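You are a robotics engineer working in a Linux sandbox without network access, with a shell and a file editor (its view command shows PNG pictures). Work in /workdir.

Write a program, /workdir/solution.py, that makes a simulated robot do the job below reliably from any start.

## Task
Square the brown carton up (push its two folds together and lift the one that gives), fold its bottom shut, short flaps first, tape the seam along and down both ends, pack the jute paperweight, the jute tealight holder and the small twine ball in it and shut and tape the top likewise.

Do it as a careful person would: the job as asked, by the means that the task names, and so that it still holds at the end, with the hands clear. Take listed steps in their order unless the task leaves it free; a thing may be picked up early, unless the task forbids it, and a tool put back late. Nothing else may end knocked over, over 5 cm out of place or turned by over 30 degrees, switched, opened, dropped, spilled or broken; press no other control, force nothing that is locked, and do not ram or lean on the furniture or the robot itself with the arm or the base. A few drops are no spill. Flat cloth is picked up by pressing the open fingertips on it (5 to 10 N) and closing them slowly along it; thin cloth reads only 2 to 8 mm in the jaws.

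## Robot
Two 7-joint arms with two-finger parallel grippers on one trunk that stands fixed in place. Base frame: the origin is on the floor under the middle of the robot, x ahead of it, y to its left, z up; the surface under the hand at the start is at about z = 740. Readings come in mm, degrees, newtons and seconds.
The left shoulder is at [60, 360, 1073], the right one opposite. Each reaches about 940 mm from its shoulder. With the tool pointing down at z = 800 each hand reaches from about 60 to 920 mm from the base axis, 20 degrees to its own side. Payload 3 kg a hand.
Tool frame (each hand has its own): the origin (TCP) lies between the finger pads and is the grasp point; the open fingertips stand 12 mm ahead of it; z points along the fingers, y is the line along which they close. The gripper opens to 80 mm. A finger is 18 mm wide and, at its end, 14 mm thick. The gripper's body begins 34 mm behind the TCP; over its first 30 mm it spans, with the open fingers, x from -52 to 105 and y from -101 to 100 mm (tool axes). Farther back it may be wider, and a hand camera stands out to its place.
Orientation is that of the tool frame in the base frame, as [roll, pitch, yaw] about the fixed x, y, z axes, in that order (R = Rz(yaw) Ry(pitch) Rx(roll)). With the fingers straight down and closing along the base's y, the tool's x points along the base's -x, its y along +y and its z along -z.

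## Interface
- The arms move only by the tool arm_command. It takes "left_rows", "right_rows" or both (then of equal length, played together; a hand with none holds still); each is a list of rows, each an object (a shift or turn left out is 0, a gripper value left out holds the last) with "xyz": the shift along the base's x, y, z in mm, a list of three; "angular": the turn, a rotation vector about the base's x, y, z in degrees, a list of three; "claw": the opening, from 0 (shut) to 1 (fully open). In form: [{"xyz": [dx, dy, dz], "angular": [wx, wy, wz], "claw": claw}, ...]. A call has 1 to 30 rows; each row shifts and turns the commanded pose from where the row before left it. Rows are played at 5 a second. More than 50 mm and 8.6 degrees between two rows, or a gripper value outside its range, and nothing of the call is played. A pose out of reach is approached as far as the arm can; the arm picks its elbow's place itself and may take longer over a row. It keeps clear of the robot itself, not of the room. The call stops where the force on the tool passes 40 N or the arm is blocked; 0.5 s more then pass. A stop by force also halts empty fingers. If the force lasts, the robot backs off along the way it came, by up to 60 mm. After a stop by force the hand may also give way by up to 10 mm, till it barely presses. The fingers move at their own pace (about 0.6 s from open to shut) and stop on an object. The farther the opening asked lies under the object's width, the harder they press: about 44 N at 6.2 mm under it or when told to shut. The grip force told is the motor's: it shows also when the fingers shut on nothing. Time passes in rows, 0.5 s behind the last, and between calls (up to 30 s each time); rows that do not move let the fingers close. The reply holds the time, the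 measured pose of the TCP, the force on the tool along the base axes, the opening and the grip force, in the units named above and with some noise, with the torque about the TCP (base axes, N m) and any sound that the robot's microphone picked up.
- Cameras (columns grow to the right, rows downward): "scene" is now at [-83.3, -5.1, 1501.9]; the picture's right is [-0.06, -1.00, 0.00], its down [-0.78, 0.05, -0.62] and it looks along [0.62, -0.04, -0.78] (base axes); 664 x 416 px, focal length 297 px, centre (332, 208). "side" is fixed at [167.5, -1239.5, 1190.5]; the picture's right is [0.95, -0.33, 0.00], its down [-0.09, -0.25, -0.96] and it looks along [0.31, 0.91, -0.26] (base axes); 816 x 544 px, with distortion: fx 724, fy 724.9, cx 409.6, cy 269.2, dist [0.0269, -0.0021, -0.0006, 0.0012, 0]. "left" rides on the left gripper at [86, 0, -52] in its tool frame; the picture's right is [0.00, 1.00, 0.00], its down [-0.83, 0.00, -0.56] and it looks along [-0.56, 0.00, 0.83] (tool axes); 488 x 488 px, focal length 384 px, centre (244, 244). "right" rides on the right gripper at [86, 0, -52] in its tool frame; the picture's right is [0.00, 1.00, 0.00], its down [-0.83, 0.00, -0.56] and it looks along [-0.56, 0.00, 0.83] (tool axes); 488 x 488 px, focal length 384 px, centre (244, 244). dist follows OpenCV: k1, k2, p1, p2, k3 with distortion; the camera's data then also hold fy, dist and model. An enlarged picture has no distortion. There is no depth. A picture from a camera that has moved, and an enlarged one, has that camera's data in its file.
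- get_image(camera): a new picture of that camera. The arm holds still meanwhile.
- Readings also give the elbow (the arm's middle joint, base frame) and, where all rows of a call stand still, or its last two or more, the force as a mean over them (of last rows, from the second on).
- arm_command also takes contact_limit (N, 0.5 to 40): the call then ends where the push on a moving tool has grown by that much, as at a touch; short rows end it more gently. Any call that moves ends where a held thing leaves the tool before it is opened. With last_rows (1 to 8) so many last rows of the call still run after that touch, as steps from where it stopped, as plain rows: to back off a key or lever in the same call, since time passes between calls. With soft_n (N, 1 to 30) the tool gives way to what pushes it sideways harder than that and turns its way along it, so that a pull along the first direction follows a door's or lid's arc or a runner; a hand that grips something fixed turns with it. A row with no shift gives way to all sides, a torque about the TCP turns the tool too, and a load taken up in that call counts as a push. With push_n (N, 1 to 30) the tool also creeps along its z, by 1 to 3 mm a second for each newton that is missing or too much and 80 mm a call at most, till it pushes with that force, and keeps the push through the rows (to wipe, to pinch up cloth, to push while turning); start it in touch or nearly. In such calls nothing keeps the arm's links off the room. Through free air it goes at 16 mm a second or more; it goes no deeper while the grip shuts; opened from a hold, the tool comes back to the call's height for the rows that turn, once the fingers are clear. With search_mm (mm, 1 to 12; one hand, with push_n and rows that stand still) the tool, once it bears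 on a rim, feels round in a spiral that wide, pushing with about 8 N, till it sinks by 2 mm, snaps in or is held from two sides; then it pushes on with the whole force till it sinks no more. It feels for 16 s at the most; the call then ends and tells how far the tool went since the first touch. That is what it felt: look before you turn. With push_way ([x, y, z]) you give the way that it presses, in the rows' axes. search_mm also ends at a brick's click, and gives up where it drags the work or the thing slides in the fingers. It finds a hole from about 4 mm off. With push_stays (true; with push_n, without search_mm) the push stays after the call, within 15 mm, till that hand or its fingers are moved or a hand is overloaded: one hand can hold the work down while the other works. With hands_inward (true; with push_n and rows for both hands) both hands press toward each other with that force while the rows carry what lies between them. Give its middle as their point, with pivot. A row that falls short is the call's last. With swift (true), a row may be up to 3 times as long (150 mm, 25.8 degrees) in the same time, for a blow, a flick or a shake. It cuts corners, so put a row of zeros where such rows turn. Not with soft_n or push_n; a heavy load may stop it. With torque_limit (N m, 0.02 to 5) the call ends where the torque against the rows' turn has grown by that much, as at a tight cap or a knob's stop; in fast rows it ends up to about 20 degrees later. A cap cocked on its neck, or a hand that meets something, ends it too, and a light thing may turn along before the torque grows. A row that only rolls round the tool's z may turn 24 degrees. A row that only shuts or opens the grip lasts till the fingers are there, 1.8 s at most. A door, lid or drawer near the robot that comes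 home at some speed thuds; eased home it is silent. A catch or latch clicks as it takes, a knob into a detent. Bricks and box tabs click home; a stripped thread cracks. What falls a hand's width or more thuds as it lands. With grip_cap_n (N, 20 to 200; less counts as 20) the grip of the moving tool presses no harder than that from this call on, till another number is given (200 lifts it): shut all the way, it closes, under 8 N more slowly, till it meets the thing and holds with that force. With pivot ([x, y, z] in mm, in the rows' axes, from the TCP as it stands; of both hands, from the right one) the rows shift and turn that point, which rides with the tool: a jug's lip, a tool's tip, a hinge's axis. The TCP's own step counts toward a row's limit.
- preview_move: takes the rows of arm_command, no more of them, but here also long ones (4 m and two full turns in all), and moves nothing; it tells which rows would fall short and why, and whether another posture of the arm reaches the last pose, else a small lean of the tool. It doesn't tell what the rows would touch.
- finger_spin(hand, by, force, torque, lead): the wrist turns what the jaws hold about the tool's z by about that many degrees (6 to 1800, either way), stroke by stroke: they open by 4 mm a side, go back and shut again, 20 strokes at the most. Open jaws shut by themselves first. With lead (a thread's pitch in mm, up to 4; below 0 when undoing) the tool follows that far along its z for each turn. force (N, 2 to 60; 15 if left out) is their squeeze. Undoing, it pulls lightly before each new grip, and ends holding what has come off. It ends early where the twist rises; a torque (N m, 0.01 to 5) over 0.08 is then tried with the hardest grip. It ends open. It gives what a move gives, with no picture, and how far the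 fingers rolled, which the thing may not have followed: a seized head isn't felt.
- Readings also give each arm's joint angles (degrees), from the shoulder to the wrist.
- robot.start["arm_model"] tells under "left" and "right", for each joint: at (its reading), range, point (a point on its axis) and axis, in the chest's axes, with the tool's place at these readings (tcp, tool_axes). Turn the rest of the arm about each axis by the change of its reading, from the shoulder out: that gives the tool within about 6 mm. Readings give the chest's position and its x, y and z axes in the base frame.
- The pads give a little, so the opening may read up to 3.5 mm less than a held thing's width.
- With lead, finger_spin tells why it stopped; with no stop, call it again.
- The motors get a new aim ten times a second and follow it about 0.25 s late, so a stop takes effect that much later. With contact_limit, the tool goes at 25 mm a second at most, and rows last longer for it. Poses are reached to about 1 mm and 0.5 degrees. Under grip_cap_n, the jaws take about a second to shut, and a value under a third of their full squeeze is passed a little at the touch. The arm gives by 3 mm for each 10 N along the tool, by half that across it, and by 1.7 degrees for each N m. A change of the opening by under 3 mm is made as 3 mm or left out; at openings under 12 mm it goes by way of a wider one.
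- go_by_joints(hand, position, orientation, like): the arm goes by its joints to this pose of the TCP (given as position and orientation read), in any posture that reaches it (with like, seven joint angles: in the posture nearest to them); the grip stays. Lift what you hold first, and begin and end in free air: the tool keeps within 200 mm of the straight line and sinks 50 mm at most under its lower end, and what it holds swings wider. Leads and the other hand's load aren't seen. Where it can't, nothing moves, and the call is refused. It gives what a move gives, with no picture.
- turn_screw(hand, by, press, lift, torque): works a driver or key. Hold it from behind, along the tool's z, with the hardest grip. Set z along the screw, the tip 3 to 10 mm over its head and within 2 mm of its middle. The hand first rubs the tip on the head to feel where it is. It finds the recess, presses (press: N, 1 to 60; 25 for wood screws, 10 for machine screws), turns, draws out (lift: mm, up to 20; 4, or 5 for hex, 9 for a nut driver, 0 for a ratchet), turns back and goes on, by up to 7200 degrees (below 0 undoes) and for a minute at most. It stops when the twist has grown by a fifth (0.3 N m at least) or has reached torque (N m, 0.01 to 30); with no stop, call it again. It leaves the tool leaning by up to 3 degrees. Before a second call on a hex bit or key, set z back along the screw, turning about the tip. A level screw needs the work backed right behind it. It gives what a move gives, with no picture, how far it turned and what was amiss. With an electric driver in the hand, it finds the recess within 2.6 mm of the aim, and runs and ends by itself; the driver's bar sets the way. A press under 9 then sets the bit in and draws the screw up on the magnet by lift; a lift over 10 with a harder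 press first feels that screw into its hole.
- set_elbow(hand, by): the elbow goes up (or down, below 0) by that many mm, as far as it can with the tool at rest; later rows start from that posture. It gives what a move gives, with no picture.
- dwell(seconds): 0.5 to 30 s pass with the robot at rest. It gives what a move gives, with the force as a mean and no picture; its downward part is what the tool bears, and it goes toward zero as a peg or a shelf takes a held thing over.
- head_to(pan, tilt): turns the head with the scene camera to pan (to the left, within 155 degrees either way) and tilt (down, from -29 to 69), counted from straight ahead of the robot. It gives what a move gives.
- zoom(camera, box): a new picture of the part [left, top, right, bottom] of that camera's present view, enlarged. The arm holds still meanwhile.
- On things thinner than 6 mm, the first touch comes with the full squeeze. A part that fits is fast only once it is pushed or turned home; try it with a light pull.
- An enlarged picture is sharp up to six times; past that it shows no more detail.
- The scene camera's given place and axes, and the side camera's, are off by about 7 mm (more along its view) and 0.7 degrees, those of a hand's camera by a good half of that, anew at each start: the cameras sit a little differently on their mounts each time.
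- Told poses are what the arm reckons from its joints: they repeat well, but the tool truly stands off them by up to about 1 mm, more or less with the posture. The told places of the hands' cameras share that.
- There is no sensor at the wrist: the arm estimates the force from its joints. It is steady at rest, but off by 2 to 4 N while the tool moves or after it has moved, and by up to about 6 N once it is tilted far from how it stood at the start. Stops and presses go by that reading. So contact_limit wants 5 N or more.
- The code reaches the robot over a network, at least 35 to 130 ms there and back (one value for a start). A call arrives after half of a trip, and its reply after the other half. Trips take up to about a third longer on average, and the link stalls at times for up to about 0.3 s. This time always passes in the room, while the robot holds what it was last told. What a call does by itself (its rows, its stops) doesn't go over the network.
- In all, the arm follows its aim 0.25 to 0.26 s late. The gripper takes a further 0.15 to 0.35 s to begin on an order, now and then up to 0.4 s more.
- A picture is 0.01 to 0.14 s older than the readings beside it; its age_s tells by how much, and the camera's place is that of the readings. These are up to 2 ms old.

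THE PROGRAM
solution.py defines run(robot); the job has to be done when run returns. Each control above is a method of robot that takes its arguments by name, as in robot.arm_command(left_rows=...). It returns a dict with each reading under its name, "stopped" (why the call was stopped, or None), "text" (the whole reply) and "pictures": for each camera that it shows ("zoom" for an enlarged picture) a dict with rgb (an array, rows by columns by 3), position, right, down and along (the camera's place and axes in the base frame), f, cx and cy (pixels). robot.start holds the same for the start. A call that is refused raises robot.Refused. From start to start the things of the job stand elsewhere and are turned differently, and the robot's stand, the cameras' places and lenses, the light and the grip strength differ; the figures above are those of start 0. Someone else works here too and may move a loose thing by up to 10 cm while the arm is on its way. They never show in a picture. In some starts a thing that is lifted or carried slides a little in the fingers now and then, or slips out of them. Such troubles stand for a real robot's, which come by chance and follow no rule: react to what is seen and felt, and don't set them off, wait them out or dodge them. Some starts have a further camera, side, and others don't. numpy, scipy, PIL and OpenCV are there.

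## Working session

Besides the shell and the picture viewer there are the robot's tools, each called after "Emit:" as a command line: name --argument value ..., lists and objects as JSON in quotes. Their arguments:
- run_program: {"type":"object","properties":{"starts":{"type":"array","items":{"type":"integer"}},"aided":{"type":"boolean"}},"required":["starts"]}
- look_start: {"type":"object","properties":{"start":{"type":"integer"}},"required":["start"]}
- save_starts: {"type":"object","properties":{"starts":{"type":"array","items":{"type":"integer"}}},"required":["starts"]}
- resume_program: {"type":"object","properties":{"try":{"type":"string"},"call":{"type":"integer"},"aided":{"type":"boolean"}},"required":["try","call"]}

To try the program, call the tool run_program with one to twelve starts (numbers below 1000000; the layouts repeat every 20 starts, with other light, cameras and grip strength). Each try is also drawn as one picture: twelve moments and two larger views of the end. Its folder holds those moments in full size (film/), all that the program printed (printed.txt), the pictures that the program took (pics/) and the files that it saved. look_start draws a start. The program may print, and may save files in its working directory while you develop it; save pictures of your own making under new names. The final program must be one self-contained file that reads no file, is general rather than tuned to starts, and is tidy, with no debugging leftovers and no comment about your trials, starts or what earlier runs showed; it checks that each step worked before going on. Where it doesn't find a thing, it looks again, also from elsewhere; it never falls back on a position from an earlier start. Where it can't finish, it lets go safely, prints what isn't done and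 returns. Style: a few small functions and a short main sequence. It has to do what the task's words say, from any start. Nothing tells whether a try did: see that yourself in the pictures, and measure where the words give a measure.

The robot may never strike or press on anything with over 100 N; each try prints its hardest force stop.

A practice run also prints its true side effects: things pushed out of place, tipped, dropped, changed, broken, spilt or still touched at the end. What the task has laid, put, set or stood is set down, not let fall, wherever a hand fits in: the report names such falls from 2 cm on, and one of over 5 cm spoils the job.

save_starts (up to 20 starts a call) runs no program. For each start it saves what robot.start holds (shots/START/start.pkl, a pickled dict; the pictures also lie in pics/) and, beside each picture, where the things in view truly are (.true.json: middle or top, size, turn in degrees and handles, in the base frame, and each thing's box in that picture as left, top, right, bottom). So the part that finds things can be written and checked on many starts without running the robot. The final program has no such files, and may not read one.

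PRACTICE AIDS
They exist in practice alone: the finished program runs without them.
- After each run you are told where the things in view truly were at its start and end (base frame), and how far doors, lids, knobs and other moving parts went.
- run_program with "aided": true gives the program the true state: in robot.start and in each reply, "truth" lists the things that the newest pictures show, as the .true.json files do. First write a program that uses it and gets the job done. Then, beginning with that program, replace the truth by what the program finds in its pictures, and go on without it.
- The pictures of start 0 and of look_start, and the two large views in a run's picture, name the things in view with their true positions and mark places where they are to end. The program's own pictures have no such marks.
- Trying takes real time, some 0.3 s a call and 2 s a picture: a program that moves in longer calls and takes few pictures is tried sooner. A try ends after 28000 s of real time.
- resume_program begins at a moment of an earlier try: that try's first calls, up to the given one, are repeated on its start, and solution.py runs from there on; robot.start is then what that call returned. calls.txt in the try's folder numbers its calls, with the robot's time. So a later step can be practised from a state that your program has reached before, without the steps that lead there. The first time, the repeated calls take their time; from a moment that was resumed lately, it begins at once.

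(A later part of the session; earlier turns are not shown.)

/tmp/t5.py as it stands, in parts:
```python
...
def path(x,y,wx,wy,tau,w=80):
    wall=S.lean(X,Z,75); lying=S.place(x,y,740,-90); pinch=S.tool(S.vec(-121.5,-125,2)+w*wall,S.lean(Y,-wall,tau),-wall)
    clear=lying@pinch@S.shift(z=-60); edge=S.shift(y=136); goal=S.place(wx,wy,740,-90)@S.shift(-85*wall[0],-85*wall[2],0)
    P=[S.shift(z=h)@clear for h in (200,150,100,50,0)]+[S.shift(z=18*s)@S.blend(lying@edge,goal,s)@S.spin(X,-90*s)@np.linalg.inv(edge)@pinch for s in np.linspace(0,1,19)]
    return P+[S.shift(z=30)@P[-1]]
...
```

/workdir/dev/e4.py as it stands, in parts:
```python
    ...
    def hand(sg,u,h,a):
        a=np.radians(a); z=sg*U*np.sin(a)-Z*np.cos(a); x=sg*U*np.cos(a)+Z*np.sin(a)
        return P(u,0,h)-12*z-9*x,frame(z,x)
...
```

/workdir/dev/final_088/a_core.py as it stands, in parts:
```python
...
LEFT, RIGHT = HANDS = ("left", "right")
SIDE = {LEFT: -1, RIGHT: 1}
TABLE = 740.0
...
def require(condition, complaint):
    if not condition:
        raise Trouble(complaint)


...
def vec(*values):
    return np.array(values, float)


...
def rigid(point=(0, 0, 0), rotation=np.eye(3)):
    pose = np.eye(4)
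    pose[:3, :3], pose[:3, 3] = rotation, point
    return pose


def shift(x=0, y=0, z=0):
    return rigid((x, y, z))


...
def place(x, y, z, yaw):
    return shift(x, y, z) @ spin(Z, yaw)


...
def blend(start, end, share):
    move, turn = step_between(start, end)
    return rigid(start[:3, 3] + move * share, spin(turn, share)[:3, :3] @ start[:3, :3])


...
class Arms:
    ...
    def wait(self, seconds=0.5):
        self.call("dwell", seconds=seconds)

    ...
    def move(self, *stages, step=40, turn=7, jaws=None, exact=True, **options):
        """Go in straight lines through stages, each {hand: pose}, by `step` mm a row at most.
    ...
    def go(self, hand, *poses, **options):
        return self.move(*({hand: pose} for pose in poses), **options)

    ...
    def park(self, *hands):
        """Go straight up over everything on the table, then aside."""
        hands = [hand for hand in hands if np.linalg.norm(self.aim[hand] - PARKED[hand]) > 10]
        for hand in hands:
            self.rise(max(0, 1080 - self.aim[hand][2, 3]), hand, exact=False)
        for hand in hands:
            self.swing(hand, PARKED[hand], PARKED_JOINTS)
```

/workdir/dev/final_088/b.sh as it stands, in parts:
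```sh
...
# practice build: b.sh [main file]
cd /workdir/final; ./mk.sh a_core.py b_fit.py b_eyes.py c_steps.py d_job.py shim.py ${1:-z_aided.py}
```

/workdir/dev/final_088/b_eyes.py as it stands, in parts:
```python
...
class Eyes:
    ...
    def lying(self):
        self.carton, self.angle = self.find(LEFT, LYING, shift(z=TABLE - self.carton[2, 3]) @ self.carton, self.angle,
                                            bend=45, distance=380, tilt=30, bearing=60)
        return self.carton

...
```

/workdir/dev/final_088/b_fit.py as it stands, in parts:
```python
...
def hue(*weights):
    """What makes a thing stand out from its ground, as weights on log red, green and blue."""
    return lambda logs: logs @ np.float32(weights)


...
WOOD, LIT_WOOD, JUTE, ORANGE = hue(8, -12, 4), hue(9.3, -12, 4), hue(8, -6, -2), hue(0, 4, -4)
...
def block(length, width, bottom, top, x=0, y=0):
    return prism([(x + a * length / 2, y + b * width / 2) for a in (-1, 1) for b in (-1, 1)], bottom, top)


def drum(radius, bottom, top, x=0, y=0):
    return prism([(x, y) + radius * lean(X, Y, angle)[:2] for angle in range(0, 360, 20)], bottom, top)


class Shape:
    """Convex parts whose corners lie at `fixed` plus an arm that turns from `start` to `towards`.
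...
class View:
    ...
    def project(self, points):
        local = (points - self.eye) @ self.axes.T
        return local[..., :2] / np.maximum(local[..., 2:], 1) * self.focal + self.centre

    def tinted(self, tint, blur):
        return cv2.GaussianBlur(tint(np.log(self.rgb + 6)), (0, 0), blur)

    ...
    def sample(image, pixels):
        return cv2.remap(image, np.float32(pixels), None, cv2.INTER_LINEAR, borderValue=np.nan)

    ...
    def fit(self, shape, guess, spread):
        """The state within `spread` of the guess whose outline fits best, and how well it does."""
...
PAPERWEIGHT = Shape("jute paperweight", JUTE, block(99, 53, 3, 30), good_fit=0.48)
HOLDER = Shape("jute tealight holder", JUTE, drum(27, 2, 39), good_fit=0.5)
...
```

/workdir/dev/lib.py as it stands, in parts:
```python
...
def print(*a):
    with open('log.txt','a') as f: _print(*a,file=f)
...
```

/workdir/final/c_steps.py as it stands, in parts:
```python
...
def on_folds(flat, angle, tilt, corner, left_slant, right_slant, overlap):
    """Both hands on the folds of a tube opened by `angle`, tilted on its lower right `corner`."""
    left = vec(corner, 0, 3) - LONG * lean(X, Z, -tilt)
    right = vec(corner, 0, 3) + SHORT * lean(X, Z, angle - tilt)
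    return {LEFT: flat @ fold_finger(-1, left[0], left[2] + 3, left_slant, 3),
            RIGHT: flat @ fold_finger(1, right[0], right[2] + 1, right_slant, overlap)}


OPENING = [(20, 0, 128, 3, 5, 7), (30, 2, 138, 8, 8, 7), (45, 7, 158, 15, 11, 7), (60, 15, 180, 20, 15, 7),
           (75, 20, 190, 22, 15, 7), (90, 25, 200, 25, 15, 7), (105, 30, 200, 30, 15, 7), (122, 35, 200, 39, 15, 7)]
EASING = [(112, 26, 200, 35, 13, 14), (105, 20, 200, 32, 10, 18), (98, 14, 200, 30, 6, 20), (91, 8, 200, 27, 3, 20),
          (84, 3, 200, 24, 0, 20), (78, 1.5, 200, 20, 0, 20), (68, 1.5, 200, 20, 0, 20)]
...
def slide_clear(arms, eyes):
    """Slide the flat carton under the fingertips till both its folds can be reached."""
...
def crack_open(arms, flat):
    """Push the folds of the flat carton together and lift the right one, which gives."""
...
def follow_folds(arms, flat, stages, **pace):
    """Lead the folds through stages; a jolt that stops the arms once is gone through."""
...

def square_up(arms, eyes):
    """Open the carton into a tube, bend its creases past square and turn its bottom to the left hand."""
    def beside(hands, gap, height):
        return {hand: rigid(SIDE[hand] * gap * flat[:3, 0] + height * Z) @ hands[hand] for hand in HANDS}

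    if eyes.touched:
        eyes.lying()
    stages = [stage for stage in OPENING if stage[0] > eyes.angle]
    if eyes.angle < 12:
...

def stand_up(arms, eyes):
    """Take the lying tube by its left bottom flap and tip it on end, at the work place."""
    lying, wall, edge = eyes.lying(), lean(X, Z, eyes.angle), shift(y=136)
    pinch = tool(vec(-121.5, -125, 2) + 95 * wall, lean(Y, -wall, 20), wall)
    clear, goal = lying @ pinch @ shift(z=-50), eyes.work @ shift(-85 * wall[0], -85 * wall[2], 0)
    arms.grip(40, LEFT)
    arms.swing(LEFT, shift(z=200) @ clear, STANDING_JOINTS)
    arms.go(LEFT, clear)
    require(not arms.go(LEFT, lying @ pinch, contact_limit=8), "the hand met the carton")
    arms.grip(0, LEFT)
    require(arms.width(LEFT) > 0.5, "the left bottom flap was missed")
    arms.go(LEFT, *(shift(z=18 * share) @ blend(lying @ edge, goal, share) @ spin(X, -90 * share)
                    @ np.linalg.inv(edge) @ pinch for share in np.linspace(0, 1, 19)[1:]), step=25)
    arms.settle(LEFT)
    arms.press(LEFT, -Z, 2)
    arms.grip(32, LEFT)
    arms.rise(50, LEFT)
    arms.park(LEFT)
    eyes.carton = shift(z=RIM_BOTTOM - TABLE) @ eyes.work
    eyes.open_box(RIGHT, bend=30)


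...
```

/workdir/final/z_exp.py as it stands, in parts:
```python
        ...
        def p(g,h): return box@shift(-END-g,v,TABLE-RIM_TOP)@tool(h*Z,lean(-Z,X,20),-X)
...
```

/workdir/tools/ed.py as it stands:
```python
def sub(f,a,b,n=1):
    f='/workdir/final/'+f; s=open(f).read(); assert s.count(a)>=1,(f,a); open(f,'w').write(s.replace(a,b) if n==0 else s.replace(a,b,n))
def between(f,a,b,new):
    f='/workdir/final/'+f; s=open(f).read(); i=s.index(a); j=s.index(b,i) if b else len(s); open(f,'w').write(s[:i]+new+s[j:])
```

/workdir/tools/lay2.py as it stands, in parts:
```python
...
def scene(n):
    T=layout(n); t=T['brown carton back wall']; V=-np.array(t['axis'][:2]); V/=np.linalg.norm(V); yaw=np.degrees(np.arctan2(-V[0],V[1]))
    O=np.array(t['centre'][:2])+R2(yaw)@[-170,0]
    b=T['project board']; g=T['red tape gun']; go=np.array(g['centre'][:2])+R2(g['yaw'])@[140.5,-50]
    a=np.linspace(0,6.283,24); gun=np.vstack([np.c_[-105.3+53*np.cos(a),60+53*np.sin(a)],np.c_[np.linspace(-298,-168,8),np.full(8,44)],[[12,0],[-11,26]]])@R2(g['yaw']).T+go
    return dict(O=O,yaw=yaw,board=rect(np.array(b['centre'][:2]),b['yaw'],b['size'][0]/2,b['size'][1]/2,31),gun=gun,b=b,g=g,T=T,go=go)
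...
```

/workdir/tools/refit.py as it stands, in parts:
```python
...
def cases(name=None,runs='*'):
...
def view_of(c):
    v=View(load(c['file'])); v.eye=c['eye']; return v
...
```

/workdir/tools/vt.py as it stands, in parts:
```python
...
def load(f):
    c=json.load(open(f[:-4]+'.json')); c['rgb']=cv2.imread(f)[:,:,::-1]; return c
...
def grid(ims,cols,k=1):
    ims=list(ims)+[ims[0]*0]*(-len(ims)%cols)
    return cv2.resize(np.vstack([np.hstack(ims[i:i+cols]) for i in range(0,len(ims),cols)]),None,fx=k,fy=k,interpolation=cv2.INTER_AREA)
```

```bash
cd /workdir && cat > /tmp/e3.py <<'E'
exec(open('tools/ed.py').read())
between('c_steps.py','def square_up(arms, eyes):','def stand_up(arms, eyes):','''def apart(hands, flat, gap, height):
    return {hand: rigid(SIDE[hand] * gap * flat[:3, 0] + height * Z) @ hands[hand] for hand in HANDS}


def square_up(arms, eyes):
    """Open the carton into a tube, bend its creases past square and turn its bottom to the left hand."""
    flat = eyes.lying() if eyes.touched else eyes.carton
    if eyes.angle > 55:
        return
    if eyes.angle > 12:
        hands = on_folds(flat, eyes.angle, 0, 120, 3, 5, 12)
        arms.move(apart(hands, flat, 12, 250), apart(hands, flat, 12, 0), jaws=64)
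    else:
        flat = slide_clear(arms, eyes)
        eyes.touched = True
        crack_open(arms, flat)
    stages = [(max(angle, eyes.angle + 12), *others) for angle, *others in OPENING]
    turned = place(flat[0, 3], eyes.flat_place[1, 3] - 200, TABLE, -105) @ shift(-200)
    eyes.carton, eyes.angle = flat @ shift(60), 45
    follow_folds(arms, flat, stages, step=4, turn=2)
    arms.move(*(on_folds(blend(flat, turned, share), *OPENING[-1]) for share in (0.33, 0.67, 1)), step=6, turn=2)
    eyes.carton, eyes.angle = turned @ shift(115), 75
    arms.wait(8)
    follow_folds(arms, turned, EASING, step=8, turn=4)
    arms.move(apart(arms.aim, turned, 20, 50))
    arms.park(*HANDS)
    eyes.lying()
    require(eyes.angle > 55, "the carton did not open")


def push_left(arms, eyes):
    """The lying tube's pose, after pushing it to where the left hand can take it."""
    tube = eyes.lying()
    way = eyes.flat_place[1, 3] - 25 - tube[1, 3]
    if way < 35:
        return tube
    start, end = on_folds(tube, eyes.angle, 0, 136, 0, 0, 24), on_folds(tube, 88, 0, 120 - way, 0, 0, 24)
    arms.park(LEFT)
    arms.go(RIGHT, shift(z=120) @ start[RIGHT], start[RIGHT], jaws=64)
    arms.go(RIGHT, end[RIGHT], step=8)
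    arms.go(RIGHT, apart(end, tube, 30, 40)[RIGHT])
    eyes.carton = tube @ shift(15 - way)
    return eyes.lying()


''')
sub('c_steps.py','lying, wall, edge = eyes.lying(), lean','lying, wall, edge = push_left(arms, eyes), lean')
E
python3 /tmp/e3.py; for s in 116 107 122 105 100; do echo "--- $s"; awk '/^PLANT jute paper/{p=1} /^PLANT jute tea/{p=0} p' runs/090_start$s/log.txt | grep "PLANT\|fit jute\|grip\|TROUBLE\|draw_clear" | cut -c1-150 | head -14; done
```

```text
--- 116
PLANT jute paperweight 29 1 True
   fit jute paperweight 0.76 [618. 150. 754. -58.   0.] err [-1.4  0.5  5.  -0.6  0. ]
   fit jute paperweight 0.17 [425. -48. 742. -29.   0.] err [ 34.8 -31.2  -2.8 -28.7   0. ]
   fit jute paperweight 0.46 [243. 116. 745. -90.   0.] err [-147.3  132.7    0.    89.9    0. ]
   fit jute paperweight 0.40 [242. 147. 745. -94.   0.] err [-148.4  164.5    0.    86.3    0. ]
   fit jute paperweight 0.41 [ 187. -251.  745.  -89.    0.] err [-202.8 -234.1    0.   -89.3    0. ]
TROUBLE the jute paperweight was not found
   fit jute paperweight 0.16 [426. -46. 742. -26.   0.] err [ 35.8 -28.6  -2.8 -26.3   0. ]
   fit jute paperweight 0.44 [243. 116. 745. -90.   0.] err [-147.5  133.3    0.   -90.     0. ]
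   fit jute paperweight 0.45 [ 264. -139.  745.  -87.    0.] err [-125.8 -121.8    0.   -86.9    0. ]
   fit jute paperweight 0.40 [ 187. -262.  745.  -89.    0.] err [-203.  -245.     0.   -89.3    0. ]
TROUBLE the jute paperweight was not found
   fit jute paperweight 0.17 [421. -49. 750. -30.   0.] err [ 31.2 -31.5   5.  -30.4   0. ]
   fit jute paperweight 0.51 [ 190. -237.  745.  -90.    0.] err [-199.7 -220.     0.    90.     0. ]
--- 107
PLANT jute paperweight 53 45 False
   fit jute paperweight 0.70 [562. 147. 754. -82.   0.] err [-3.5 -0.5  5.  -0.1  0. ]
   fit jute paperweight 0.30 [472.  28. 750.   7.   0.] err [ 41.9  26.8   5.  -82.5   0. ]
   fit jute paperweight 0.53 [687. 172. 745.  -1.   0.] err [256.6 170.9   0.   89.    0. ]
   fit jute paperweight 0.27 [690. 170. 750.  18.   0.] err [260.4 168.9   5.  -72.1   0. ]
   fit jute paperweight 0.71 [967. -43. 745.  42.   0.] err [536.6 -44.3   0.  -47.5   0. ]
   fit jute paperweight 0.37 [1005. -103.  750.   90.    0.] err [ 575.4 -104.4    5.     0.1    0. ]
   fit jute paperweight 0.70 [1015. -103.  745.   38.    0.] err [ 584.9 -104.3    0.   -51.5    0. ]
   fit jute paperweight 0.27 [1017. -110.  740.   71.    0.] err [ 587.  -110.5   -5.   -19.5    0. ]
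   fit jute paperweight 0.72 [1014. -104.  745.   40.    0.] err [ 583.8 -105.     0.   -50.     0. ]
TROUBLE the jute paperweight could not be made out
   fit jute paperweight 0.30 [471.  28. 750.   8.   0.] err [ 41.1  27.    5.  -82.4   0. ]
   fit jute paperweight 0.54 [686. 181. 745.  19.   0.] err [256.3 179.8   0.  -70.7   0. ]
   fit jute paperweight 0.28 [690. 169. 750.  19.   0.] err [259.6 168.4   4.8 -70.5   0. ]
--- 122
PLANT jute paperweight 45 34 True
   fit jute paperweight 0.80 [469. 291. 754. -45.   0.] err [-2.6  0.8  5.   0.5  0. ]
   fit jute paperweight 0.16 [523.   0. 750. -86.   0.] err [106.7 -12.9   5.  -87.1   0. ]
   fit jute paperweight 0.53 [ 674. -267.  745.  -79.    0.] err [ 257.7 -279.8    0.   -80.     0. ]
   fit jute paperweight 0.49 [ 669. -248.  741.  -91.    0.] err [ 252.7 -260.8   -3.8   88.1    0. ]
   grip 27 0 94
TROUBLE the hand met something beside the jute paperweight
   fit jute paperweight 0.84 [ 779. -271.  737.  -76.    0.] err [ 362.7 -284.    -2.8  -77.2    0. ]
   fit jute paperweight 0.59 [ 772. -269.  739.  -77.    0.] err [ 355.7 -281.8   -1.   -77.6    0. ]
   grip 30 0 192
TROUBLE the left hand fell short
   fit jute paperweight 0.54 [ 801. -270.  736.  -77.    0.] err [ 384.6 -283.4   -3.5  -78.2    0. ]
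   grip 30 0 221
TROUBLE the left hand fell short
--- 105
PLANT jute paperweight 70 -4 True
   fit jute paperweight 0.73 [704. 113. 754.  23.   0.] err [-0.4  0.1  5.   0.7  0. ]
   fit jute paperweight 0.37 [564. 141. 750. -67.   0.] err [-19.8 111.1   5.  -65.6   0. ]
   fit jute paperweight 0.62 [413.  37. 745. -91.   0.] err [-170.6    7.2    0.   -89.5    0. ]
   fit jute paperweight 0.22 [ 467.  108.  741. -111.    0.] err [-116.8   78.5   -4.    70.     0. ]
   fit jute paperweight 0.58 [408.  86. 745. -86.   0.] err [-175.7   55.8    0.   -84.9    0. ]
   fit jute paperweight 0.31 [ 464.  133.  750. -152.    0.] err [-119.9  103.4    5.    29.     0. ]
   fit jute paperweight 0.52 [409.  86. 745. -86.   0.] err [-175.    55.6    0.   -84.6    0. ]
   fit jute paperweight 0.31 [ 464.  134.  750. -152.    0.] err [-120.2  103.7    5.    28.9    0. ]
   fit jute paperweight 0.57 [408.  87. 745. -86.   0.] err [-176.4   56.6    0.   -85.4    0. ]
TROUBLE the jute paperweight could not be made out
   fit jute paperweight 0.37 [564. 141. 750. -66.   0.] err [-19.9 111.1   5.  -65.5   0. ]
   fit jute paperweight 0.63 [415.  39. 745. -90.   0.] err [-169.2    8.5    0.   -89.3    0. ]
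   fit jute paperweight 0.32 [479. 107. 743. -90.   0.] err [-104.8   76.6   -2.2  -89.2    0. ]
--- 100
PLANT jute paperweight 70 33 True
   fit jute paperweight 0.73 [495. 182. 752.  20.   0.] err [-0.7 -0.1  2.9  0.4  0. ]
   fit jute paperweight 0.35 [513.  81. 749.  20.   0.] err [96.4 56.6  4.3 19.9  0. ]
   fit jute paperweight 0.55 [545. 104. 745.  17.   0.] err [128.3  79.6   0.   16.8   0. ]
   fit jute paperweight 0.28 [548.  65. 743. -63.   0.] err [130.6  41.   -2.  -63.3   0. ]
   fit jute paperweight 0.54 [ 801. -176.  745.  -62.    0.] err [ 383.7 -200.4    0.   -62.1    0. ]
   fit jute paperweight 0.52 [ 790. -224.  741. -101.    0.] err [ 373.3 -247.9   -4.4   78.8    0. ]
   fit jute paperweight 0.53 [ 792. -214.  740. -104.    0.] err [ 375.2 -237.9   -5.    76.1    0. ]
   grip 30 0 221
TROUBLE the left hand fell short
   fit jute paperweight 0.60 [ 798. -216.  736. -102.    0.] err [ 381.4 -239.6   -3.8   77.8    0. ]
   grip 30 0 227
TROUBLE the left hand fell short
   fit jute paperweight 0.62 [ 797. -215.  735. -105.    0.] err [ 380.5 -239.5   -4.9   75.4    0. ]
```

```bash
cd /workdir && cat tools/vt.py | head -40; cat tools/refit.py | head -40
```

```text
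import sys,json,pickle,time,glob
sys.path.insert(0,'/workdir')
exec(open('/workdir/final/a_core.py').read()+open('/workdir/final/b_fit.py').read())
np.set_printoptions(precision=1,suppress=True,linewidth=200)
def load(f):
    c=json.load(open(f[:-4]+'.json')); c['rgb']=cv2.imread(f)[:,:,::-1]; return c
def draw(v,shape,st,im=None,k=1,col=(0,255,0)):
    if im is None: im=cv2.resize(np.uint8(v.rgb[:,:,::-1]),None,fx=k,fy=k,interpolation=cv2.INTER_CUBIC)
    px=(v.project(shape.corners(st[None]))[0]+.5)*k-.5
    for p in shape.parts: cv2.polylines(im,[np.int32(cv2.convexHull(np.float32(px[p]))*16)],True,col,1,cv2.LINE_AA,4)
    return im
def grid(ims,cols,k=1):
    ims=list(ims)+[ims[0]*0]*(-len(ims)%cols)
    return cv2.resize(np.vstack([np.hstack(ims[i:i+cols]) for i in range(0,len(ims),cols)]),None,fx=k,fy=k,interpolation=cv2.INTER_AREA)
exec(open('/workdir/tools/vt.py').read())
import os,re
def cases(name=None,runs='*'):
    out=[]
    for d in sorted(glob.glob('/workdir/runs/'+runs)):
        if not os.path.exists(d+'/fits.txt'): continue
        cache=d+'/sums.json'
        if not os.path.exists(cache): json.dump({str(int(cv2.imread(f).sum(dtype=float))):f for f in glob.glob(d+'/pics/*.png')},open(cache,'w'))
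        pics=json.load(open(cache))
        for l in open(d+'/fits.txt'):
            w=l.strip().split('|')
            if len(w)<8: continue
            c,n,g,s,st,t,eye,h=w; n=eval(n)
            if (name and n!=name) or t=='None' or h not in pics: continue
            eye=np.array(eval(eye)); c=int(c)
            out.append(dict(run=d,call=c,name=n,guess=vec(*eval(g)),spread=vec(*eval(s)),state=vec(*eval(st)),truth=vec(*eval(t)),eye=eye,file=pics[h]))
    return out
def view_of(c):
    v=View(load(c['file'])); v.eye=c['eye']; return v
if __name__=='__main__':
    ims=[]
    for c in cases('open carton','05[1-9]*'):
        v=view_of(c); sh=open_tube(c['guess'][2]); t=c['truth']
        print(c['file'][-30:],c['state']-t,[round(float(v.contrast(sh,s[None],2)[0]),2) for s in(c['state'],t)])
        im=cv2.cvtColor(np.uint8(np.clip(v.tinted(card,1)*50+80,0,255)),cv2.COLOR_GRAY2BGR)
        ims.append(draw(v,sh,t,draw(v,sh,c['state'],im,col=(0,0,255))))
    cv2.imwrite('/workdir/view/a.png',grid(ims[1:4],3))
```

```bash
cd /workdir && cat > /tmp/j1.py <<'E'
src=open('/workdir/tools/refit.py').read().split("if __name__")[0]; exec(src)
allc=[c for c in cases(None,'090*') if c['name'].startswith('jute')]
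sel=[]; seen=set()
for c in allc:
    if 'left' not in c['file'][-9:]: continue
    t=c['truth']; v=view_of(c); p=v.project(t[:3]+15*Z)
    key=(c['run'],c['name'],int(t[0]/15),int(t[1]/15))
    if key in seen or abs(p-244).max()>170: continue
    seen.add(key); sel.append(c); print(c['file'][-28:],c['name'],t,c['state']-t)
pickle.dump(sel,open('/tmp/sel.pkl','wb'))
ims=[]
for c in sel:
    v=view_of(c); p=v.project(c['truth'][:3]+15*Z).astype(int); p=np.clip(p,120,368)
    ims.append(np.uint8(v.rgb[p[1]-120:p[1]+120,p[0]-120:p[0]+120,::-1]))
cv2.imwrite('/workdir/view/a.png',grid(ims,7))
E
python3 /tmp/j1.py
```

```text
0_start100/pics/400_left.png jute paperweight [496. 182. 749.  20.   0.] [-0.7 -0.1  2.9  0.4  0. ]
0_start100/pics/425_left.png jute paperweight [417.  24. 745.   0.   0.] [96.4 56.6  4.3 19.9  0. ]
0_start100/pics/542_left.png jute tealight holder [530.   87.  749.  -22.3   0. ] [-1.8  2.1  4.7  0.   0. ]
0_start100/pics/568_left.png jute tealight holder [403.  -14.  745.  -46.7   0. ] [37.  52.2 -3.2  0.   0. ]
0_start105/pics/432_left.png jute paperweight [ 704.  113.  749. -158.    0.] [ -0.4   0.1   5.  180.7   0. ]
0_start105/pics/456_left.png jute paperweight [584.  30. 745. 179.   0.] [ -19.8  111.1    5.  -245.6    0. ]
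0_start105/pics/691_left.png jute tealight holder [666.  206.  749.  -20.9   0. ] [-0.3 -1.4  5.   0.   0. ]
0_start105/pics/717_left.png jute tealight holder [609.  30. 745. -31.   0.] [14.7  2.1  5.   0.   0. ]
0_start105/pics/736_left.png jute tealight holder [612.   27.  740.  -30.2   0. ] [-15.3 -99.5   0.4   0.    0. ]
0_start107/pics/381_left.png jute paperweight [566. 148. 749.  98.   0.] [  -3.5   -0.5    5.  -180.1    0. ]
0_start107/pics/402_left.png jute paperweight [430.   1. 745.  90.   0.] [ 41.9  26.8   5.  -82.5   0. ]
0_start107/pics/637_left.png jute tealight holder [665.  162.  749.  -22.8   0. ] [-5.  -1.1  4.5  0.   0. ]
0_start107/pics/665_left.png jute tealight holder [346.  15. 745. -50.   0.] [109.4 -24.9  -4.7   0.    0. ]
0_start116/pics/426_left.png jute paperweight [619. 150. 749. 123.   0.] [  -1.4    0.5    5.  -180.6    0. ]
0_start116/pics/452_left.png jute paperweight [390. -17. 745. 180.   0.] [  34.8  -31.2   -2.8 -208.7    0. ]
0_start116/pics/554_left.png jute paperweight [395.   0. 745. 176.   0.] [ 102.8  -99.1    5.  -248.7    0. ]
0_start116/pics/608_left.png jute tealight holder [703.  204.  749.  -20.6   0. ] [-0.6 -0.7 -1.1  0.   0. ]
0_start116/pics/635_left.png jute tealight holder [375.  19. 745. -47.   0.] [14.5 -3.6  4.8  0.   0. ]
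0_start122/pics/382_left.png jute paperweight [472. 290. 749. -45.   0.] [-2.6  0.8  5.   0.5  0. ]
0_start122/pics/414_left.png jute paperweight [416.  13. 745.   1.   0.] [106.7 -12.9   5.  -87.1   0. ]
```

View /workdir/view/a.png

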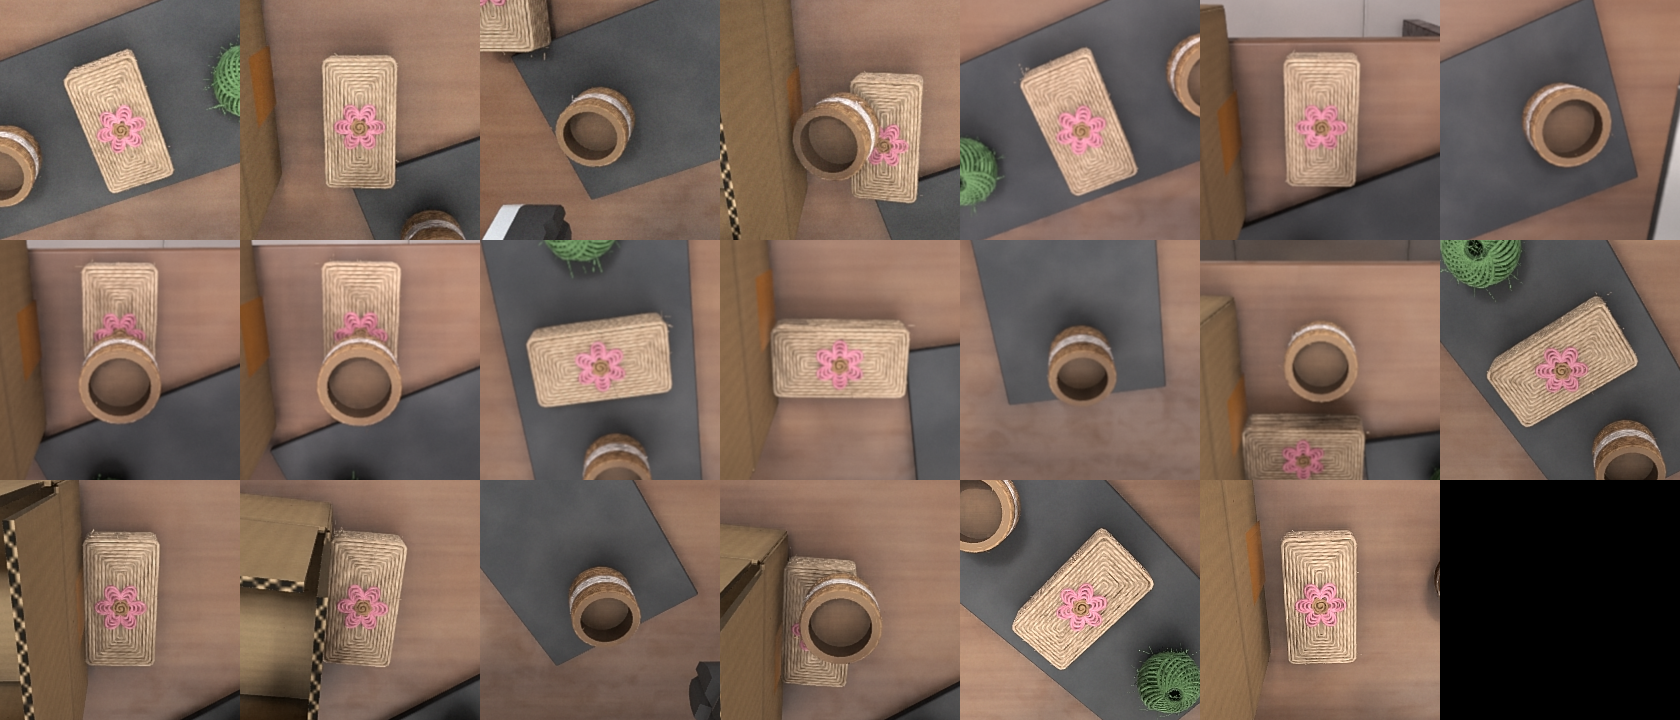

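```bash
cd /workdir && nproc && cat > /tmp/j2.py <<'E'
src=open('/workdir/tools/refit.py').read().split("if __name__")[0]; exec(src)
sel=pickle.load(open('/tmp/sel.pkl','rb'))
tints=dict(G=hue(0,3,0),GJ=hue(1,4,-2),Y=hue(-2,7,-2))
ims=[]
for name,t in tints.items():
  for i in (1,3,10,12,14,16,19):
    c=sel[i]; v=view_of(c); p=v.project(c['truth'][:3]+15*Z).astype(int); p=np.clip(p,120,368)
    im=v.tinted(t,1); im=im[p[1]-120:p[1]+120,p[0]-120:p[0]+120]
    im=cv2.cvtColor(np.uint8(np.clip((im-np.median(im))*60+110,0,255)),cv2.COLOR_GRAY2BGR); ims.append(im)
cv2.imwrite('/workdir/view/a.png',grid(ims,7,0.9))
# radial profile of the holder at its top, and the profile across the paperweight
for i in (2,6,11,12,16):
    c=sel[i]; v=view_of(c); t=c['truth'].copy(); z=t[2] if t[2]>748 else 740
    im=v.tinted(hue(0,1,0),0.7); a=np.radians(np.arange(0,360,10))
    print(i,[int(100*np.nanmedian(v.sample(im,v.project(vec(t[0],t[1],z+39)+r*np.c_[np.cos(a),np.sin(a),0*a])[None])))-400 for r in range(0,36,2)])
E
python3 /tmp/j2.py; python3 - <<'E'
import json,glob
f=sorted(glob.glob('/workdir/shots/*/pics/*scene.true.json')+glob.glob('/workdir/shots/*/*scene.true.json'))[0]
for t in json.load(open(f)) if isinstance(json.load(open(f)),list) else json.load(open(f)).get('things'):
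    if 'jute' in t['name'] or 'ball' in t['name']: print(t)
E
```

```text
2
2 [53, 52, 53, 53, 49, 47, 41, 32, 22, 5, 8, 84, 87, 86, 77, 57, 43, 43]
6 [60, 59, 58, 56, 54, 51, 47, 41, 28, 11, 22, 85, 90, 89, 74, 41, 39, 38]
11 [29, 28, 29, 28, 26, 23, 19, 16, 7, -19, 9, 73, 78, 78, 70, 61, 57, 67]
12 [58, 58, 59, 58, 55, 53, 50, 46, 40, 34, 33, 86, 97, 94, 78, 69, 68, 67]
16 [26, 25, 24, 22, 19, 14, 9, 6, -5, -26, -27, 66, 69, 67, 62, 51, 59, 61]
{'name': 'jute paperweight', 'centre': [496.0, 182.0, 765.0], 'size': [100.0, 54.0, 32.0], 'yaw': 20.0, 'tilt': 0, 'foot_top_z': [749.0, 781.0], 'box': [247, 195, 274, 228]}
{'name': 'jute tealight holder', 'centre': [530.0, 88.0, 769.0], 'size': [55.0, 55.0, 40.0], 'yaw': 20.0, 'tilt': 0, 'foot_top_z': [749.0, 789.0], 'box': [282, 190, 301, 210]}
{'name': 'small twine ball', 'centre': [462.0, 276.0, 770.0], 'size': [54.0, 54.0, 42.0], 'yaw': 20.0, 'tilt': 0, 'foot_top_z': [749.0, 791.0], 'box': [217, 212, 239, 230]}
```

View /workdir/view/a.png

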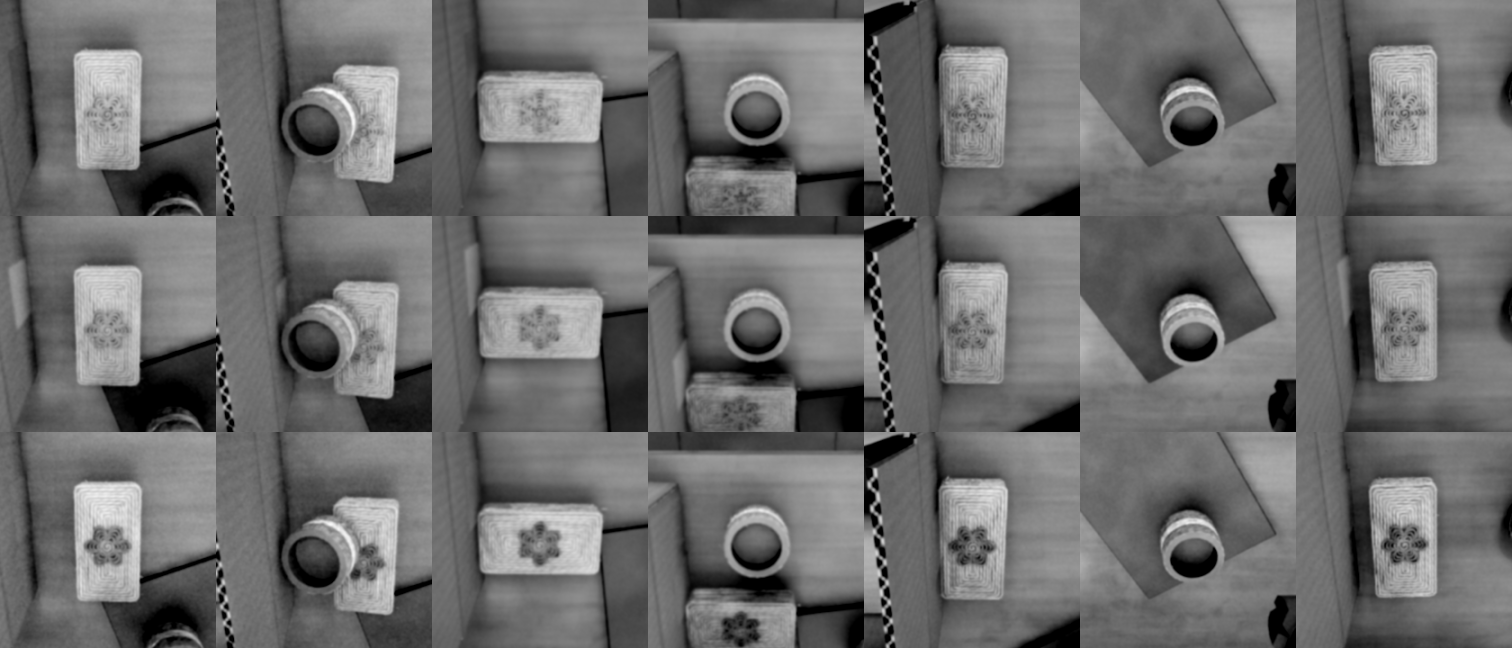

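```bash
cd /workdir && cat > /tmp/j3.py <<'E'
src=open('/workdir/tools/refit.py').read().split("if __name__")[0]; exec(src)
import random,os
if not os.path.exists('/tmp/jc.pkl'):
    pickle.dump([c for r in('083*','088*','090*','078*') for c in cases(None,r) if c['name'].startswith(('jute','small'))],open('/tmp/jc.pkl','wb'))
allc=pickle.load(open('/tmp/jc.pkl','rb'))
which=sys.argv[1]
LIGHT,DARK=hue(1,4,-2),hue(-1,-4,2)
M={'p':('jute paperweight',{
  'top':Shape('',LIGHT,block(98,52,31,31)),
  'topG':Shape('',hue(0,3,0),block(98,52,31,31)),
  'flower':Shape('',LIGHT,block(98,52,31,31),rest=Shape('',hue(4,-6,2),drum(16,33,33))),
  }),
 'h':('jute tealight holder',{
  'hollow':Shape('',DARK,drum(21,40,40)),
  'both':Shape('',DARK,drum(21,40,40),rest=Shape('',LIGHT,drum(27.5,20,40))),
  })}
name,models=M[which]
pos=[];neg=[];sc=[];seen=set()
for c in allc:
    t=c['truth']; d=abs(t[:2]-c['guess'][:2]).max()
    key=(c['file'][:30+6],c['name'],c['file'][-8:],int(c['guess'][0]/40),int(c['guess'][1]/40))
    if key in seen: continue
    seen.add(key)
    if c['name']==name:
        if 'scene' in c['file']:
            if d<270: sc.append(c)
        elif d<100: pos.append(c)
        elif d>170: neg.append(c)
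    elif 'left' in c['file'] and c['name'].startswith('small') and '090' not in c['run']: neg.append(c)
random.seed(0); random.shuffle(neg); random.shuffle(sc); pos=[c for c in pos if '090' in c['run']]+random.sample([c for c in pos if '090' not in c['run']],30)
print(name,len(pos),len(neg),len(sc))
for m,sh in models.items():
    for lab,cs in(('pos',pos),('neg',neg[:40]),('scene',sc[:16])):
        R=[]
        for c in cs:
            sp=c['spread'].copy(); sp[3]=90*(which=='p')
            st,s=view_of(c).fit(sh,c['guess'],sp); R.append((round(s,2),round(np.hypot(*(st-c['truth'])[:2]),1),c['file'][-27:-4].replace('/pics','')))
        R.sort()
        if lab=='neg': print(m,lab,[(float(a),f) for a,b,f in R[-3:]])
        elif lab=='pos': print(m,lab,[(float(a),float(b),f) for a,b,f in R[:4]],'med',R[len(R)//2][0],'errs',[float(x) for x in sorted(r[1] for r in R)[-6:]],'med',np.median([r[1] for r in R]))
        else: print(m,lab,[(float(a),int(b)) for a,b,f in R])
E
(OMP_NUM_THREADS=1 python3 /tmp/j3.py p > /tmp/p.txt 2>&1 &) ; OMP_NUM_THREADS=1 timeout 560 python3 /tmp/j3.py h; sleep 100; cat /tmp/p.txt
```

```text
jute tealight holder 94 77 131
hollow pos [(0.30000001192092896, 94.9, 'start105/1018_left'), (0.30000001192092896, 178.9, '_start105/885_left'), (0.3100000023841858, 176.5, '_start105/744_left'), (0.3100000023841858, 179.1, '_start105/940_left')] med 0.44 errs [178.9, 178.9, 179.0, 179.1, 179.2, 179.4] med 10.6
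hollow neg [(0.3799999952316284, '3_start83/440_left'), (0.3799999952316284, '8_start96/510_left'), (0.38999998569488525, '3_start89/489_left')]
hollow scene [(0.7900000214576721, 10), (0.800000011920929, 10), (0.8199999928474426, 158), (0.8500000238418579, 8), (0.8500000238418579, 11), (0.8500000238418579, 178), (0.8500000238418579, 276), (0.8500000238418579, 276), (0.8600000143051147, 34), (0.8600000143051147, 276), (0.8600000143051147, 276), (0.8700000047683716, 34), (0.8700000047683716, 322), (0.8700000047683716, 325), (0.8799999952316284, 34), (0.8899999856948853, 35)]
both pos [(0.10000000149011612, 175.4, '_start105/744_left'), (0.14000000059604645, 20.7, '_start105/987_left'), (0.14000000059604645, 21.9, 'start105/1026_left'), (0.15000000596046448, 5.2, '_start105/752_left')] med 0.41 errs [178.9, 178.9, 179.0, 179.0, 179.4, 179.8] med 12.350000000000001
both neg [(0.17000000178813934, '8_start63/527_left'), (0.18000000715255737, '3_start85/479_left'), (0.1899999976158142, '8_start66/453_left')]
both scene [(0.3100000023841858, 11), (0.3199999928474426, 80), (0.33000001311302185, 39), (0.33000001311302185, 80), (0.36000001430511475, 40), (0.3700000047683716, 41), (0.3700000047683716, 41), (0.46000000834465027, 9), (0.47999998927116394, 9), (0.5400000214576721, 56), (0.5400000214576721, 56), (0.550000011920929, 12), (0.550000011920929, 55), (0.550000011920929, 56), (0.6000000238418579, 9), (0.6399999856948853, 8)]
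jute paperweight 52 121 57
top pos [(0.4399999976158142, 122.1, '_start116/554_left'), (0.44999998807907104, 125.0, '_start116/581_left'), (0.6100000143051147, 2.6, '_start116/507_left'), (0.6200000047683716, 2.9, '_start116/480_left')] med 0.77 errs [5.5, 5.5, 5.9, 6.0, 122.1, 125.0] med 3.8
top neg [(0.49000000953674316, '_start105/566_left'), (0.5, '_start122/446_left'), (0.5600000023841858, '_start116/523_left')]
top scene [(0.6499999761581421, 235), (0.6499999761581421, 245), (0.6499999761581421, 267), (0.6600000262260437, 268), (0.6899999976158142, 11), (0.6899999976158142, 294), (0.6899999976158142, 294), (0.699999988079071, 11), (0.699999988079071, 11), (0.699999988079071, 11), (0.7400000095367432, 5), (0.8299999833106995, 10), (0.8299999833106995, 10), (0.8299999833106995, 10), (0.8299999833106995, 10), (0.8299999833106995, 10)]
topG pos [(0.4699999988079071, 126.9, '_start116/581_left'), (0.4699999988079071, 127.3, '_start116/554_left'), (0.5799999833106995, 5.8, '8_start92/377_left'), (0.6399999856948853, 2.9, '_start116/507_left')] med 0.76 errs [5.8, 6.0, 6.0, 6.6, 126.9, 127.3] med 3.7
topG neg [(0.49000000953674316, '_start105/566_left'), (0.5, '_start105/652_left'), (0.5099999904632568, '_start122/446_left')]
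topG scene [(0.5799999833106995, 235), (0.5799999833106995, 267), (0.5899999737739563, 245), (0.7300000190734863, 11), (0.7300000190734863, 11), (0.7300000190734863, 268), (0.7300000190734863, 268), (0.7300000190734863, 268), (0.7300000190734863, 268), (0.7400000095367432, 11), (0.7599999904632568, 5), (0.8199999928474426, 11), (0.8199999928474426, 11), (0.8199999928474426, 11), (0.8299999833106995, 10), (0.8299999833106995, 11)]
flower pos [(0.5099999904632568, 4.2, '_start116/581_left'), (0.5199999809265137, 4.1, '_start116/554_left'), (0.5699999928474426, 2.7, '_start116/507_left'), (0.5699999928474426, 3.0, '_start116/452_left')] med 0.64 errs [4.8, 5.4, 5.7, 5.8, 6.0, 6.1] med 3.55
flower neg [(0.25, '_start122/446_left'), (0.2800000011920929, '_start116/523_left'), (0.3499999940395355, '8_start96/530_left')]
flower scene [(0.6600000262260437, 10), (0.6600000262260437, 10), (0.7400000095367432, 10), (0.7400000095367432, 10), (0.7400000095367432, 10), (0.75, 10), (0.75, 10), (0.75, 10), (0.75, 10), (0.7699999809265137, 5), (0.7699999809265137, 9), (0.8100000023841858, 12), (0.8100000023841858, 12), (0.8100000023841858, 12), (0.8100000023841858, 12), (0.8100000023841858, 12)]
```

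```bash
cd /workdir && sed -i "s/^    t=c\['truth'\]; d=/    if which=='h' and c['name']==name and any(k in c['run'] for k in('start105','start116','start100')): continue\n    t=c['truth']; d=/; s/round(s,2)/round(float(s),2)/" /tmp/j3.py && python3 - <<'E'
s=open('/tmp/j3.py').read()
s=s.replace("""  'hollow':Shape('',DARK,drum(21,40,40)),
  'both':Shape('',DARK,drum(21,40,40),rest=Shape('',LIGHT,drum(27.5,20,40))),
""","""  'hollow':Shape('',DARK,drum(21,40,40)),
  'both':Shape('',DARK,drum(21,40,40),rest=Shape('',LIGHT,drum(27.5,20,40))),
  'bothJ':Shape('',JUTE,drum(27,2,39),rest=Shape('',DARK,drum(21,40,40))),
  'bothM':Shape('',hue(4,0,-2.5),drum(27.5,16,40),rest=Shape('',DARK,drum(21,40,40))),
""").replace("for m,sh in models.items():","for m,sh in list(models.items())[int(sys.argv[2])::2]:")
open('/tmp/j3.py','w').write(s)
E
(OMP_NUM_THREADS=1 python3 /tmp/j3.py h 1 > /tmp/p.txt 2>&1 &) ; OMP_NUM_THREADS=1 timeout 560 python3 /tmp/j3.py h 0; sleep 15; cat /tmp/p.txt
```

```text
jute tealight holder 37 77 45
hollow pos [(0.34, 131.5, '_start107/746_left'), (0.38, 87.2, '3_start82/430_left'), (0.38, 132.3, '_start107/665_left'), (0.38, 137.9, '_start107/692_left')] med 0.95 errs [87.2, 131.5, 132.3, 135.9, 137.2, 137.9] med 1.6
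hollow neg [(0.38, '3_start83/440_left'), (0.38, '8_start96/510_left'), (0.39, '3_start89/489_left')]
hollow scene [(0.78, 10), (0.79, 10), (0.79, 10), (0.8, 10), (0.81, 158), (0.84, 8), (0.84, 11), (0.85, 8), (0.85, 8), (0.85, 9), (0.85, 11), (0.85, 11), (0.86, 9), (0.86, 146), (0.87, 146), (0.88, 146)]
bothJ pos [(0.19, 119.8, '_start107/719_left'), (0.2, 30.8, '_start107/692_left'), (0.2, 117.7, '_start107/746_left'), (0.2, 119.7, '_start107/773_left')] med 0.89 errs [4.2, 30.8, 117.7, 119.7, 119.8, 121.2] med 2.9
bothJ neg [(0.15, '3_start88/485_left'), (0.15, '3_start85/482_left'), (0.18, '8_start96/510_left')]
bothJ scene [(0.4, 301), (0.43, 374), (0.44, 349), (0.44, 349), (0.44, 393), (0.46, 341), (0.52, 8), (0.53, 8), (0.53, 8), (0.53, 8), (0.56, 8), (0.57, 7), (0.57, 8), (0.59, 9), (0.59, 9), (0.59, 9)]
```

```bash
cd /workdir && cat /tmp/p.txt; python3 - <<'E'
s=open('/tmp/j3.py').read()
s=s.replace("exec(src)","exec(src.replace(\"exec(open('/workdir/tools/vt.py').read())\",\"exec(open('/workdir/tools/vt.py').read().replace('b_fit.py\\\\').read()','b_fit.py\\\\').read().replace(\\\\'size / 6\\\\',\\\\'size / %s\\\\')'))\"%sys.argv[3]))")
s=s.replace("""  'bothJ':Shape('',JUTE,drum(27,2,39),rest=Shape('',DARK,drum(21,40,40))),
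""","""  'bothL':Shape('',DARK,drum(21,40,40),rest=Shape('',hue(3,1,-2),drum(27.5,24,40))),
""")
open('/tmp/j4.py','w').write(s)
E
(OMP_NUM_THREADS=1 python3 /tmp/j4.py h 1 14 > /tmp/p.txt 2>&1 &) ; OMP_NUM_THREADS=1 timeout 500 python3 /tmp/j4.py h 0 14; sleep 60; cat /tmp/p.txt
```

```text
jute tealight holder 37 77 45
both pos [(0.77, 4.5, '_start107/637_left'), (0.78, 2.8, '8_start96/424_left'), (0.78, 3.3, '8_start73/404_left'), (0.8, 1.0, '_start115/401_left')] med 0.92 errs [3.3, 3.6, 3.7, 3.8, 4.0, 4.5] med 3.0
both neg [(0.17, '8_start63/527_left'), (0.18, '3_start85/479_left'), (0.19, '8_start66/453_left')]
both scene [(0.45, 10), (0.46, 9), (0.46, 9), (0.48, 9), (0.5, 8), (0.51, 8), (0.51, 8), (0.55, 12), (0.55, 12), (0.56, 12), (0.6, 9), (0.62, 7), (0.63, 9), (0.65, 7), (0.65, 9), (0.66, 9)]
bothM pos [(0.64, 0.7, '_start107/692_left'), (0.65, 0.5, '_start107/665_left'), (0.65, 0.7, '_start107/719_left'), (0.65, 0.8, '_start107/773_left')] med 0.85 errs [4.3, 4.5, 4.5, 4.6, 5.1, 5.1] med 3.1
bothM neg [(0.16, '_start111/435_left'), (0.17, '3_start85/479_left'), (0.2, '8_start96/510_left')]
bothM scene [(0.52, 8), (0.53, 8), (0.54, 7), (0.54, 8), (0.54, 9), (0.54, 11), (0.55, 7), (0.55, 11), (0.55, 11), (0.56, 10), (0.57, 8), (0.57, 8), (0.58, 8), (0.59, 12), (0.59, 12), (0.59, 12)]Traceback (most recent call last):
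  File "/tmp/j4.py", line 1, in <module>
    src=open('/workdir/tools/refit.py').read().split("if __name__")[0]; exec(src.replace("exec(open('/workdir/tools/vt.py').read())","exec(open('/workdir/tools/vt.py').read().replace('b_fit.py\\').read()','b_fit.py\\').read().replace(\\'size / 6\\',\\'size / %s\\')'))"%sys.argv[3]))
                                                                                                                                                                                                                                                                              ^^^
NameError: name 'sys' is not defined. Did you forget to import 'sys'?
```

```bash
cd /workdir && cat > /tmp/j5.py <<'E'
src=open('/workdir/tools/refit.py').read().split("if __name__")[0]; exec(src)
import random
allc=pickle.load(open('/tmp/jc.pkl','rb'))
LIGHT,DARK,PINK=hue(1,4,-2),hue(-1,-4,2),hue(4,-6,2)
M={'h':('jute tealight holder',[HOLDER]+[Shape('',DARK,drum(r,40,40),rest=Shape('',LIGHT,drum(R,lo,40))) for r,R,lo in((21,27.5,20),(21.5,27.5,26),(21.5,27.5,12))]),
   'p':('jute paperweight',[PAPERWEIGHT]+[Shape('',LIGHT,block(a,b,lo,hi),rest=Shape('',PINK,drum(16,33,33))) for a,b,lo,hi in((98,52,31,31),(99,53,24,32),(100,54,14,32))])}
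name,ms=M[sys.argv[1]]
random.seed(1); cs=random.sample([c for c in allc if c['name']==name and '090' not in c['run'] and 'left' in c['file'] and abs(c['truth'][:2]-c['guess'][:2]).max()<35],24)
for sh in ms:
    E=[];S=[]
    for c in cs:
        st,s=view_of(c).fit(sh,c['guess'],c['spread']); e=st-c['truth']; e[3]=(e[3]+90)%180-90; e[2]=st[2]-749; E.append(e[:4]); S.append(s)
    print(np.mean(E,0),np.std(E,0),'score %.2f %.2f'%(min(S),np.median(S)))
E
(OMP_NUM_THREADS=1 python3 /tmp/j5.py p > /tmp/p.txt 2>&1 &) ; OMP_NUM_THREADS=1 timeout 500 python3 /tmp/j5.py h; sleep 10; cat /tmp/p.txt
```

```text
[-2.5  0.   4.6  0. ] [1.  0.8 1.1 0. ] score 0.77 0.86
[-2.5  0.   4.5  0. ] [0.8 0.8 1.2 0. ] score 0.86 0.93
[-3.2 -0.   4.7  0. ] [1.2 0.8 1.1 0. ] score 0.67 0.83
[-0.5 -0.   1.2  0. ] [1.2 0.8 1.8 0. ] score 0.85 0.95
[-2.1  0.4  5.   0.2] [0.9 0.7 0.1 0.3] score 0.67 0.75
[-3.2  0.3  5.   0.1] [0.9 0.7 0.  0.3] score 0.58 0.65
[-3.1  0.2  4.9  0.2] [1.  0.6 0.4 0.6] score 0.61 0.69
[-2.   0.2  2.1  0.2] [1.1 0.8 1.7 0.5] score 0.66 0.70
```

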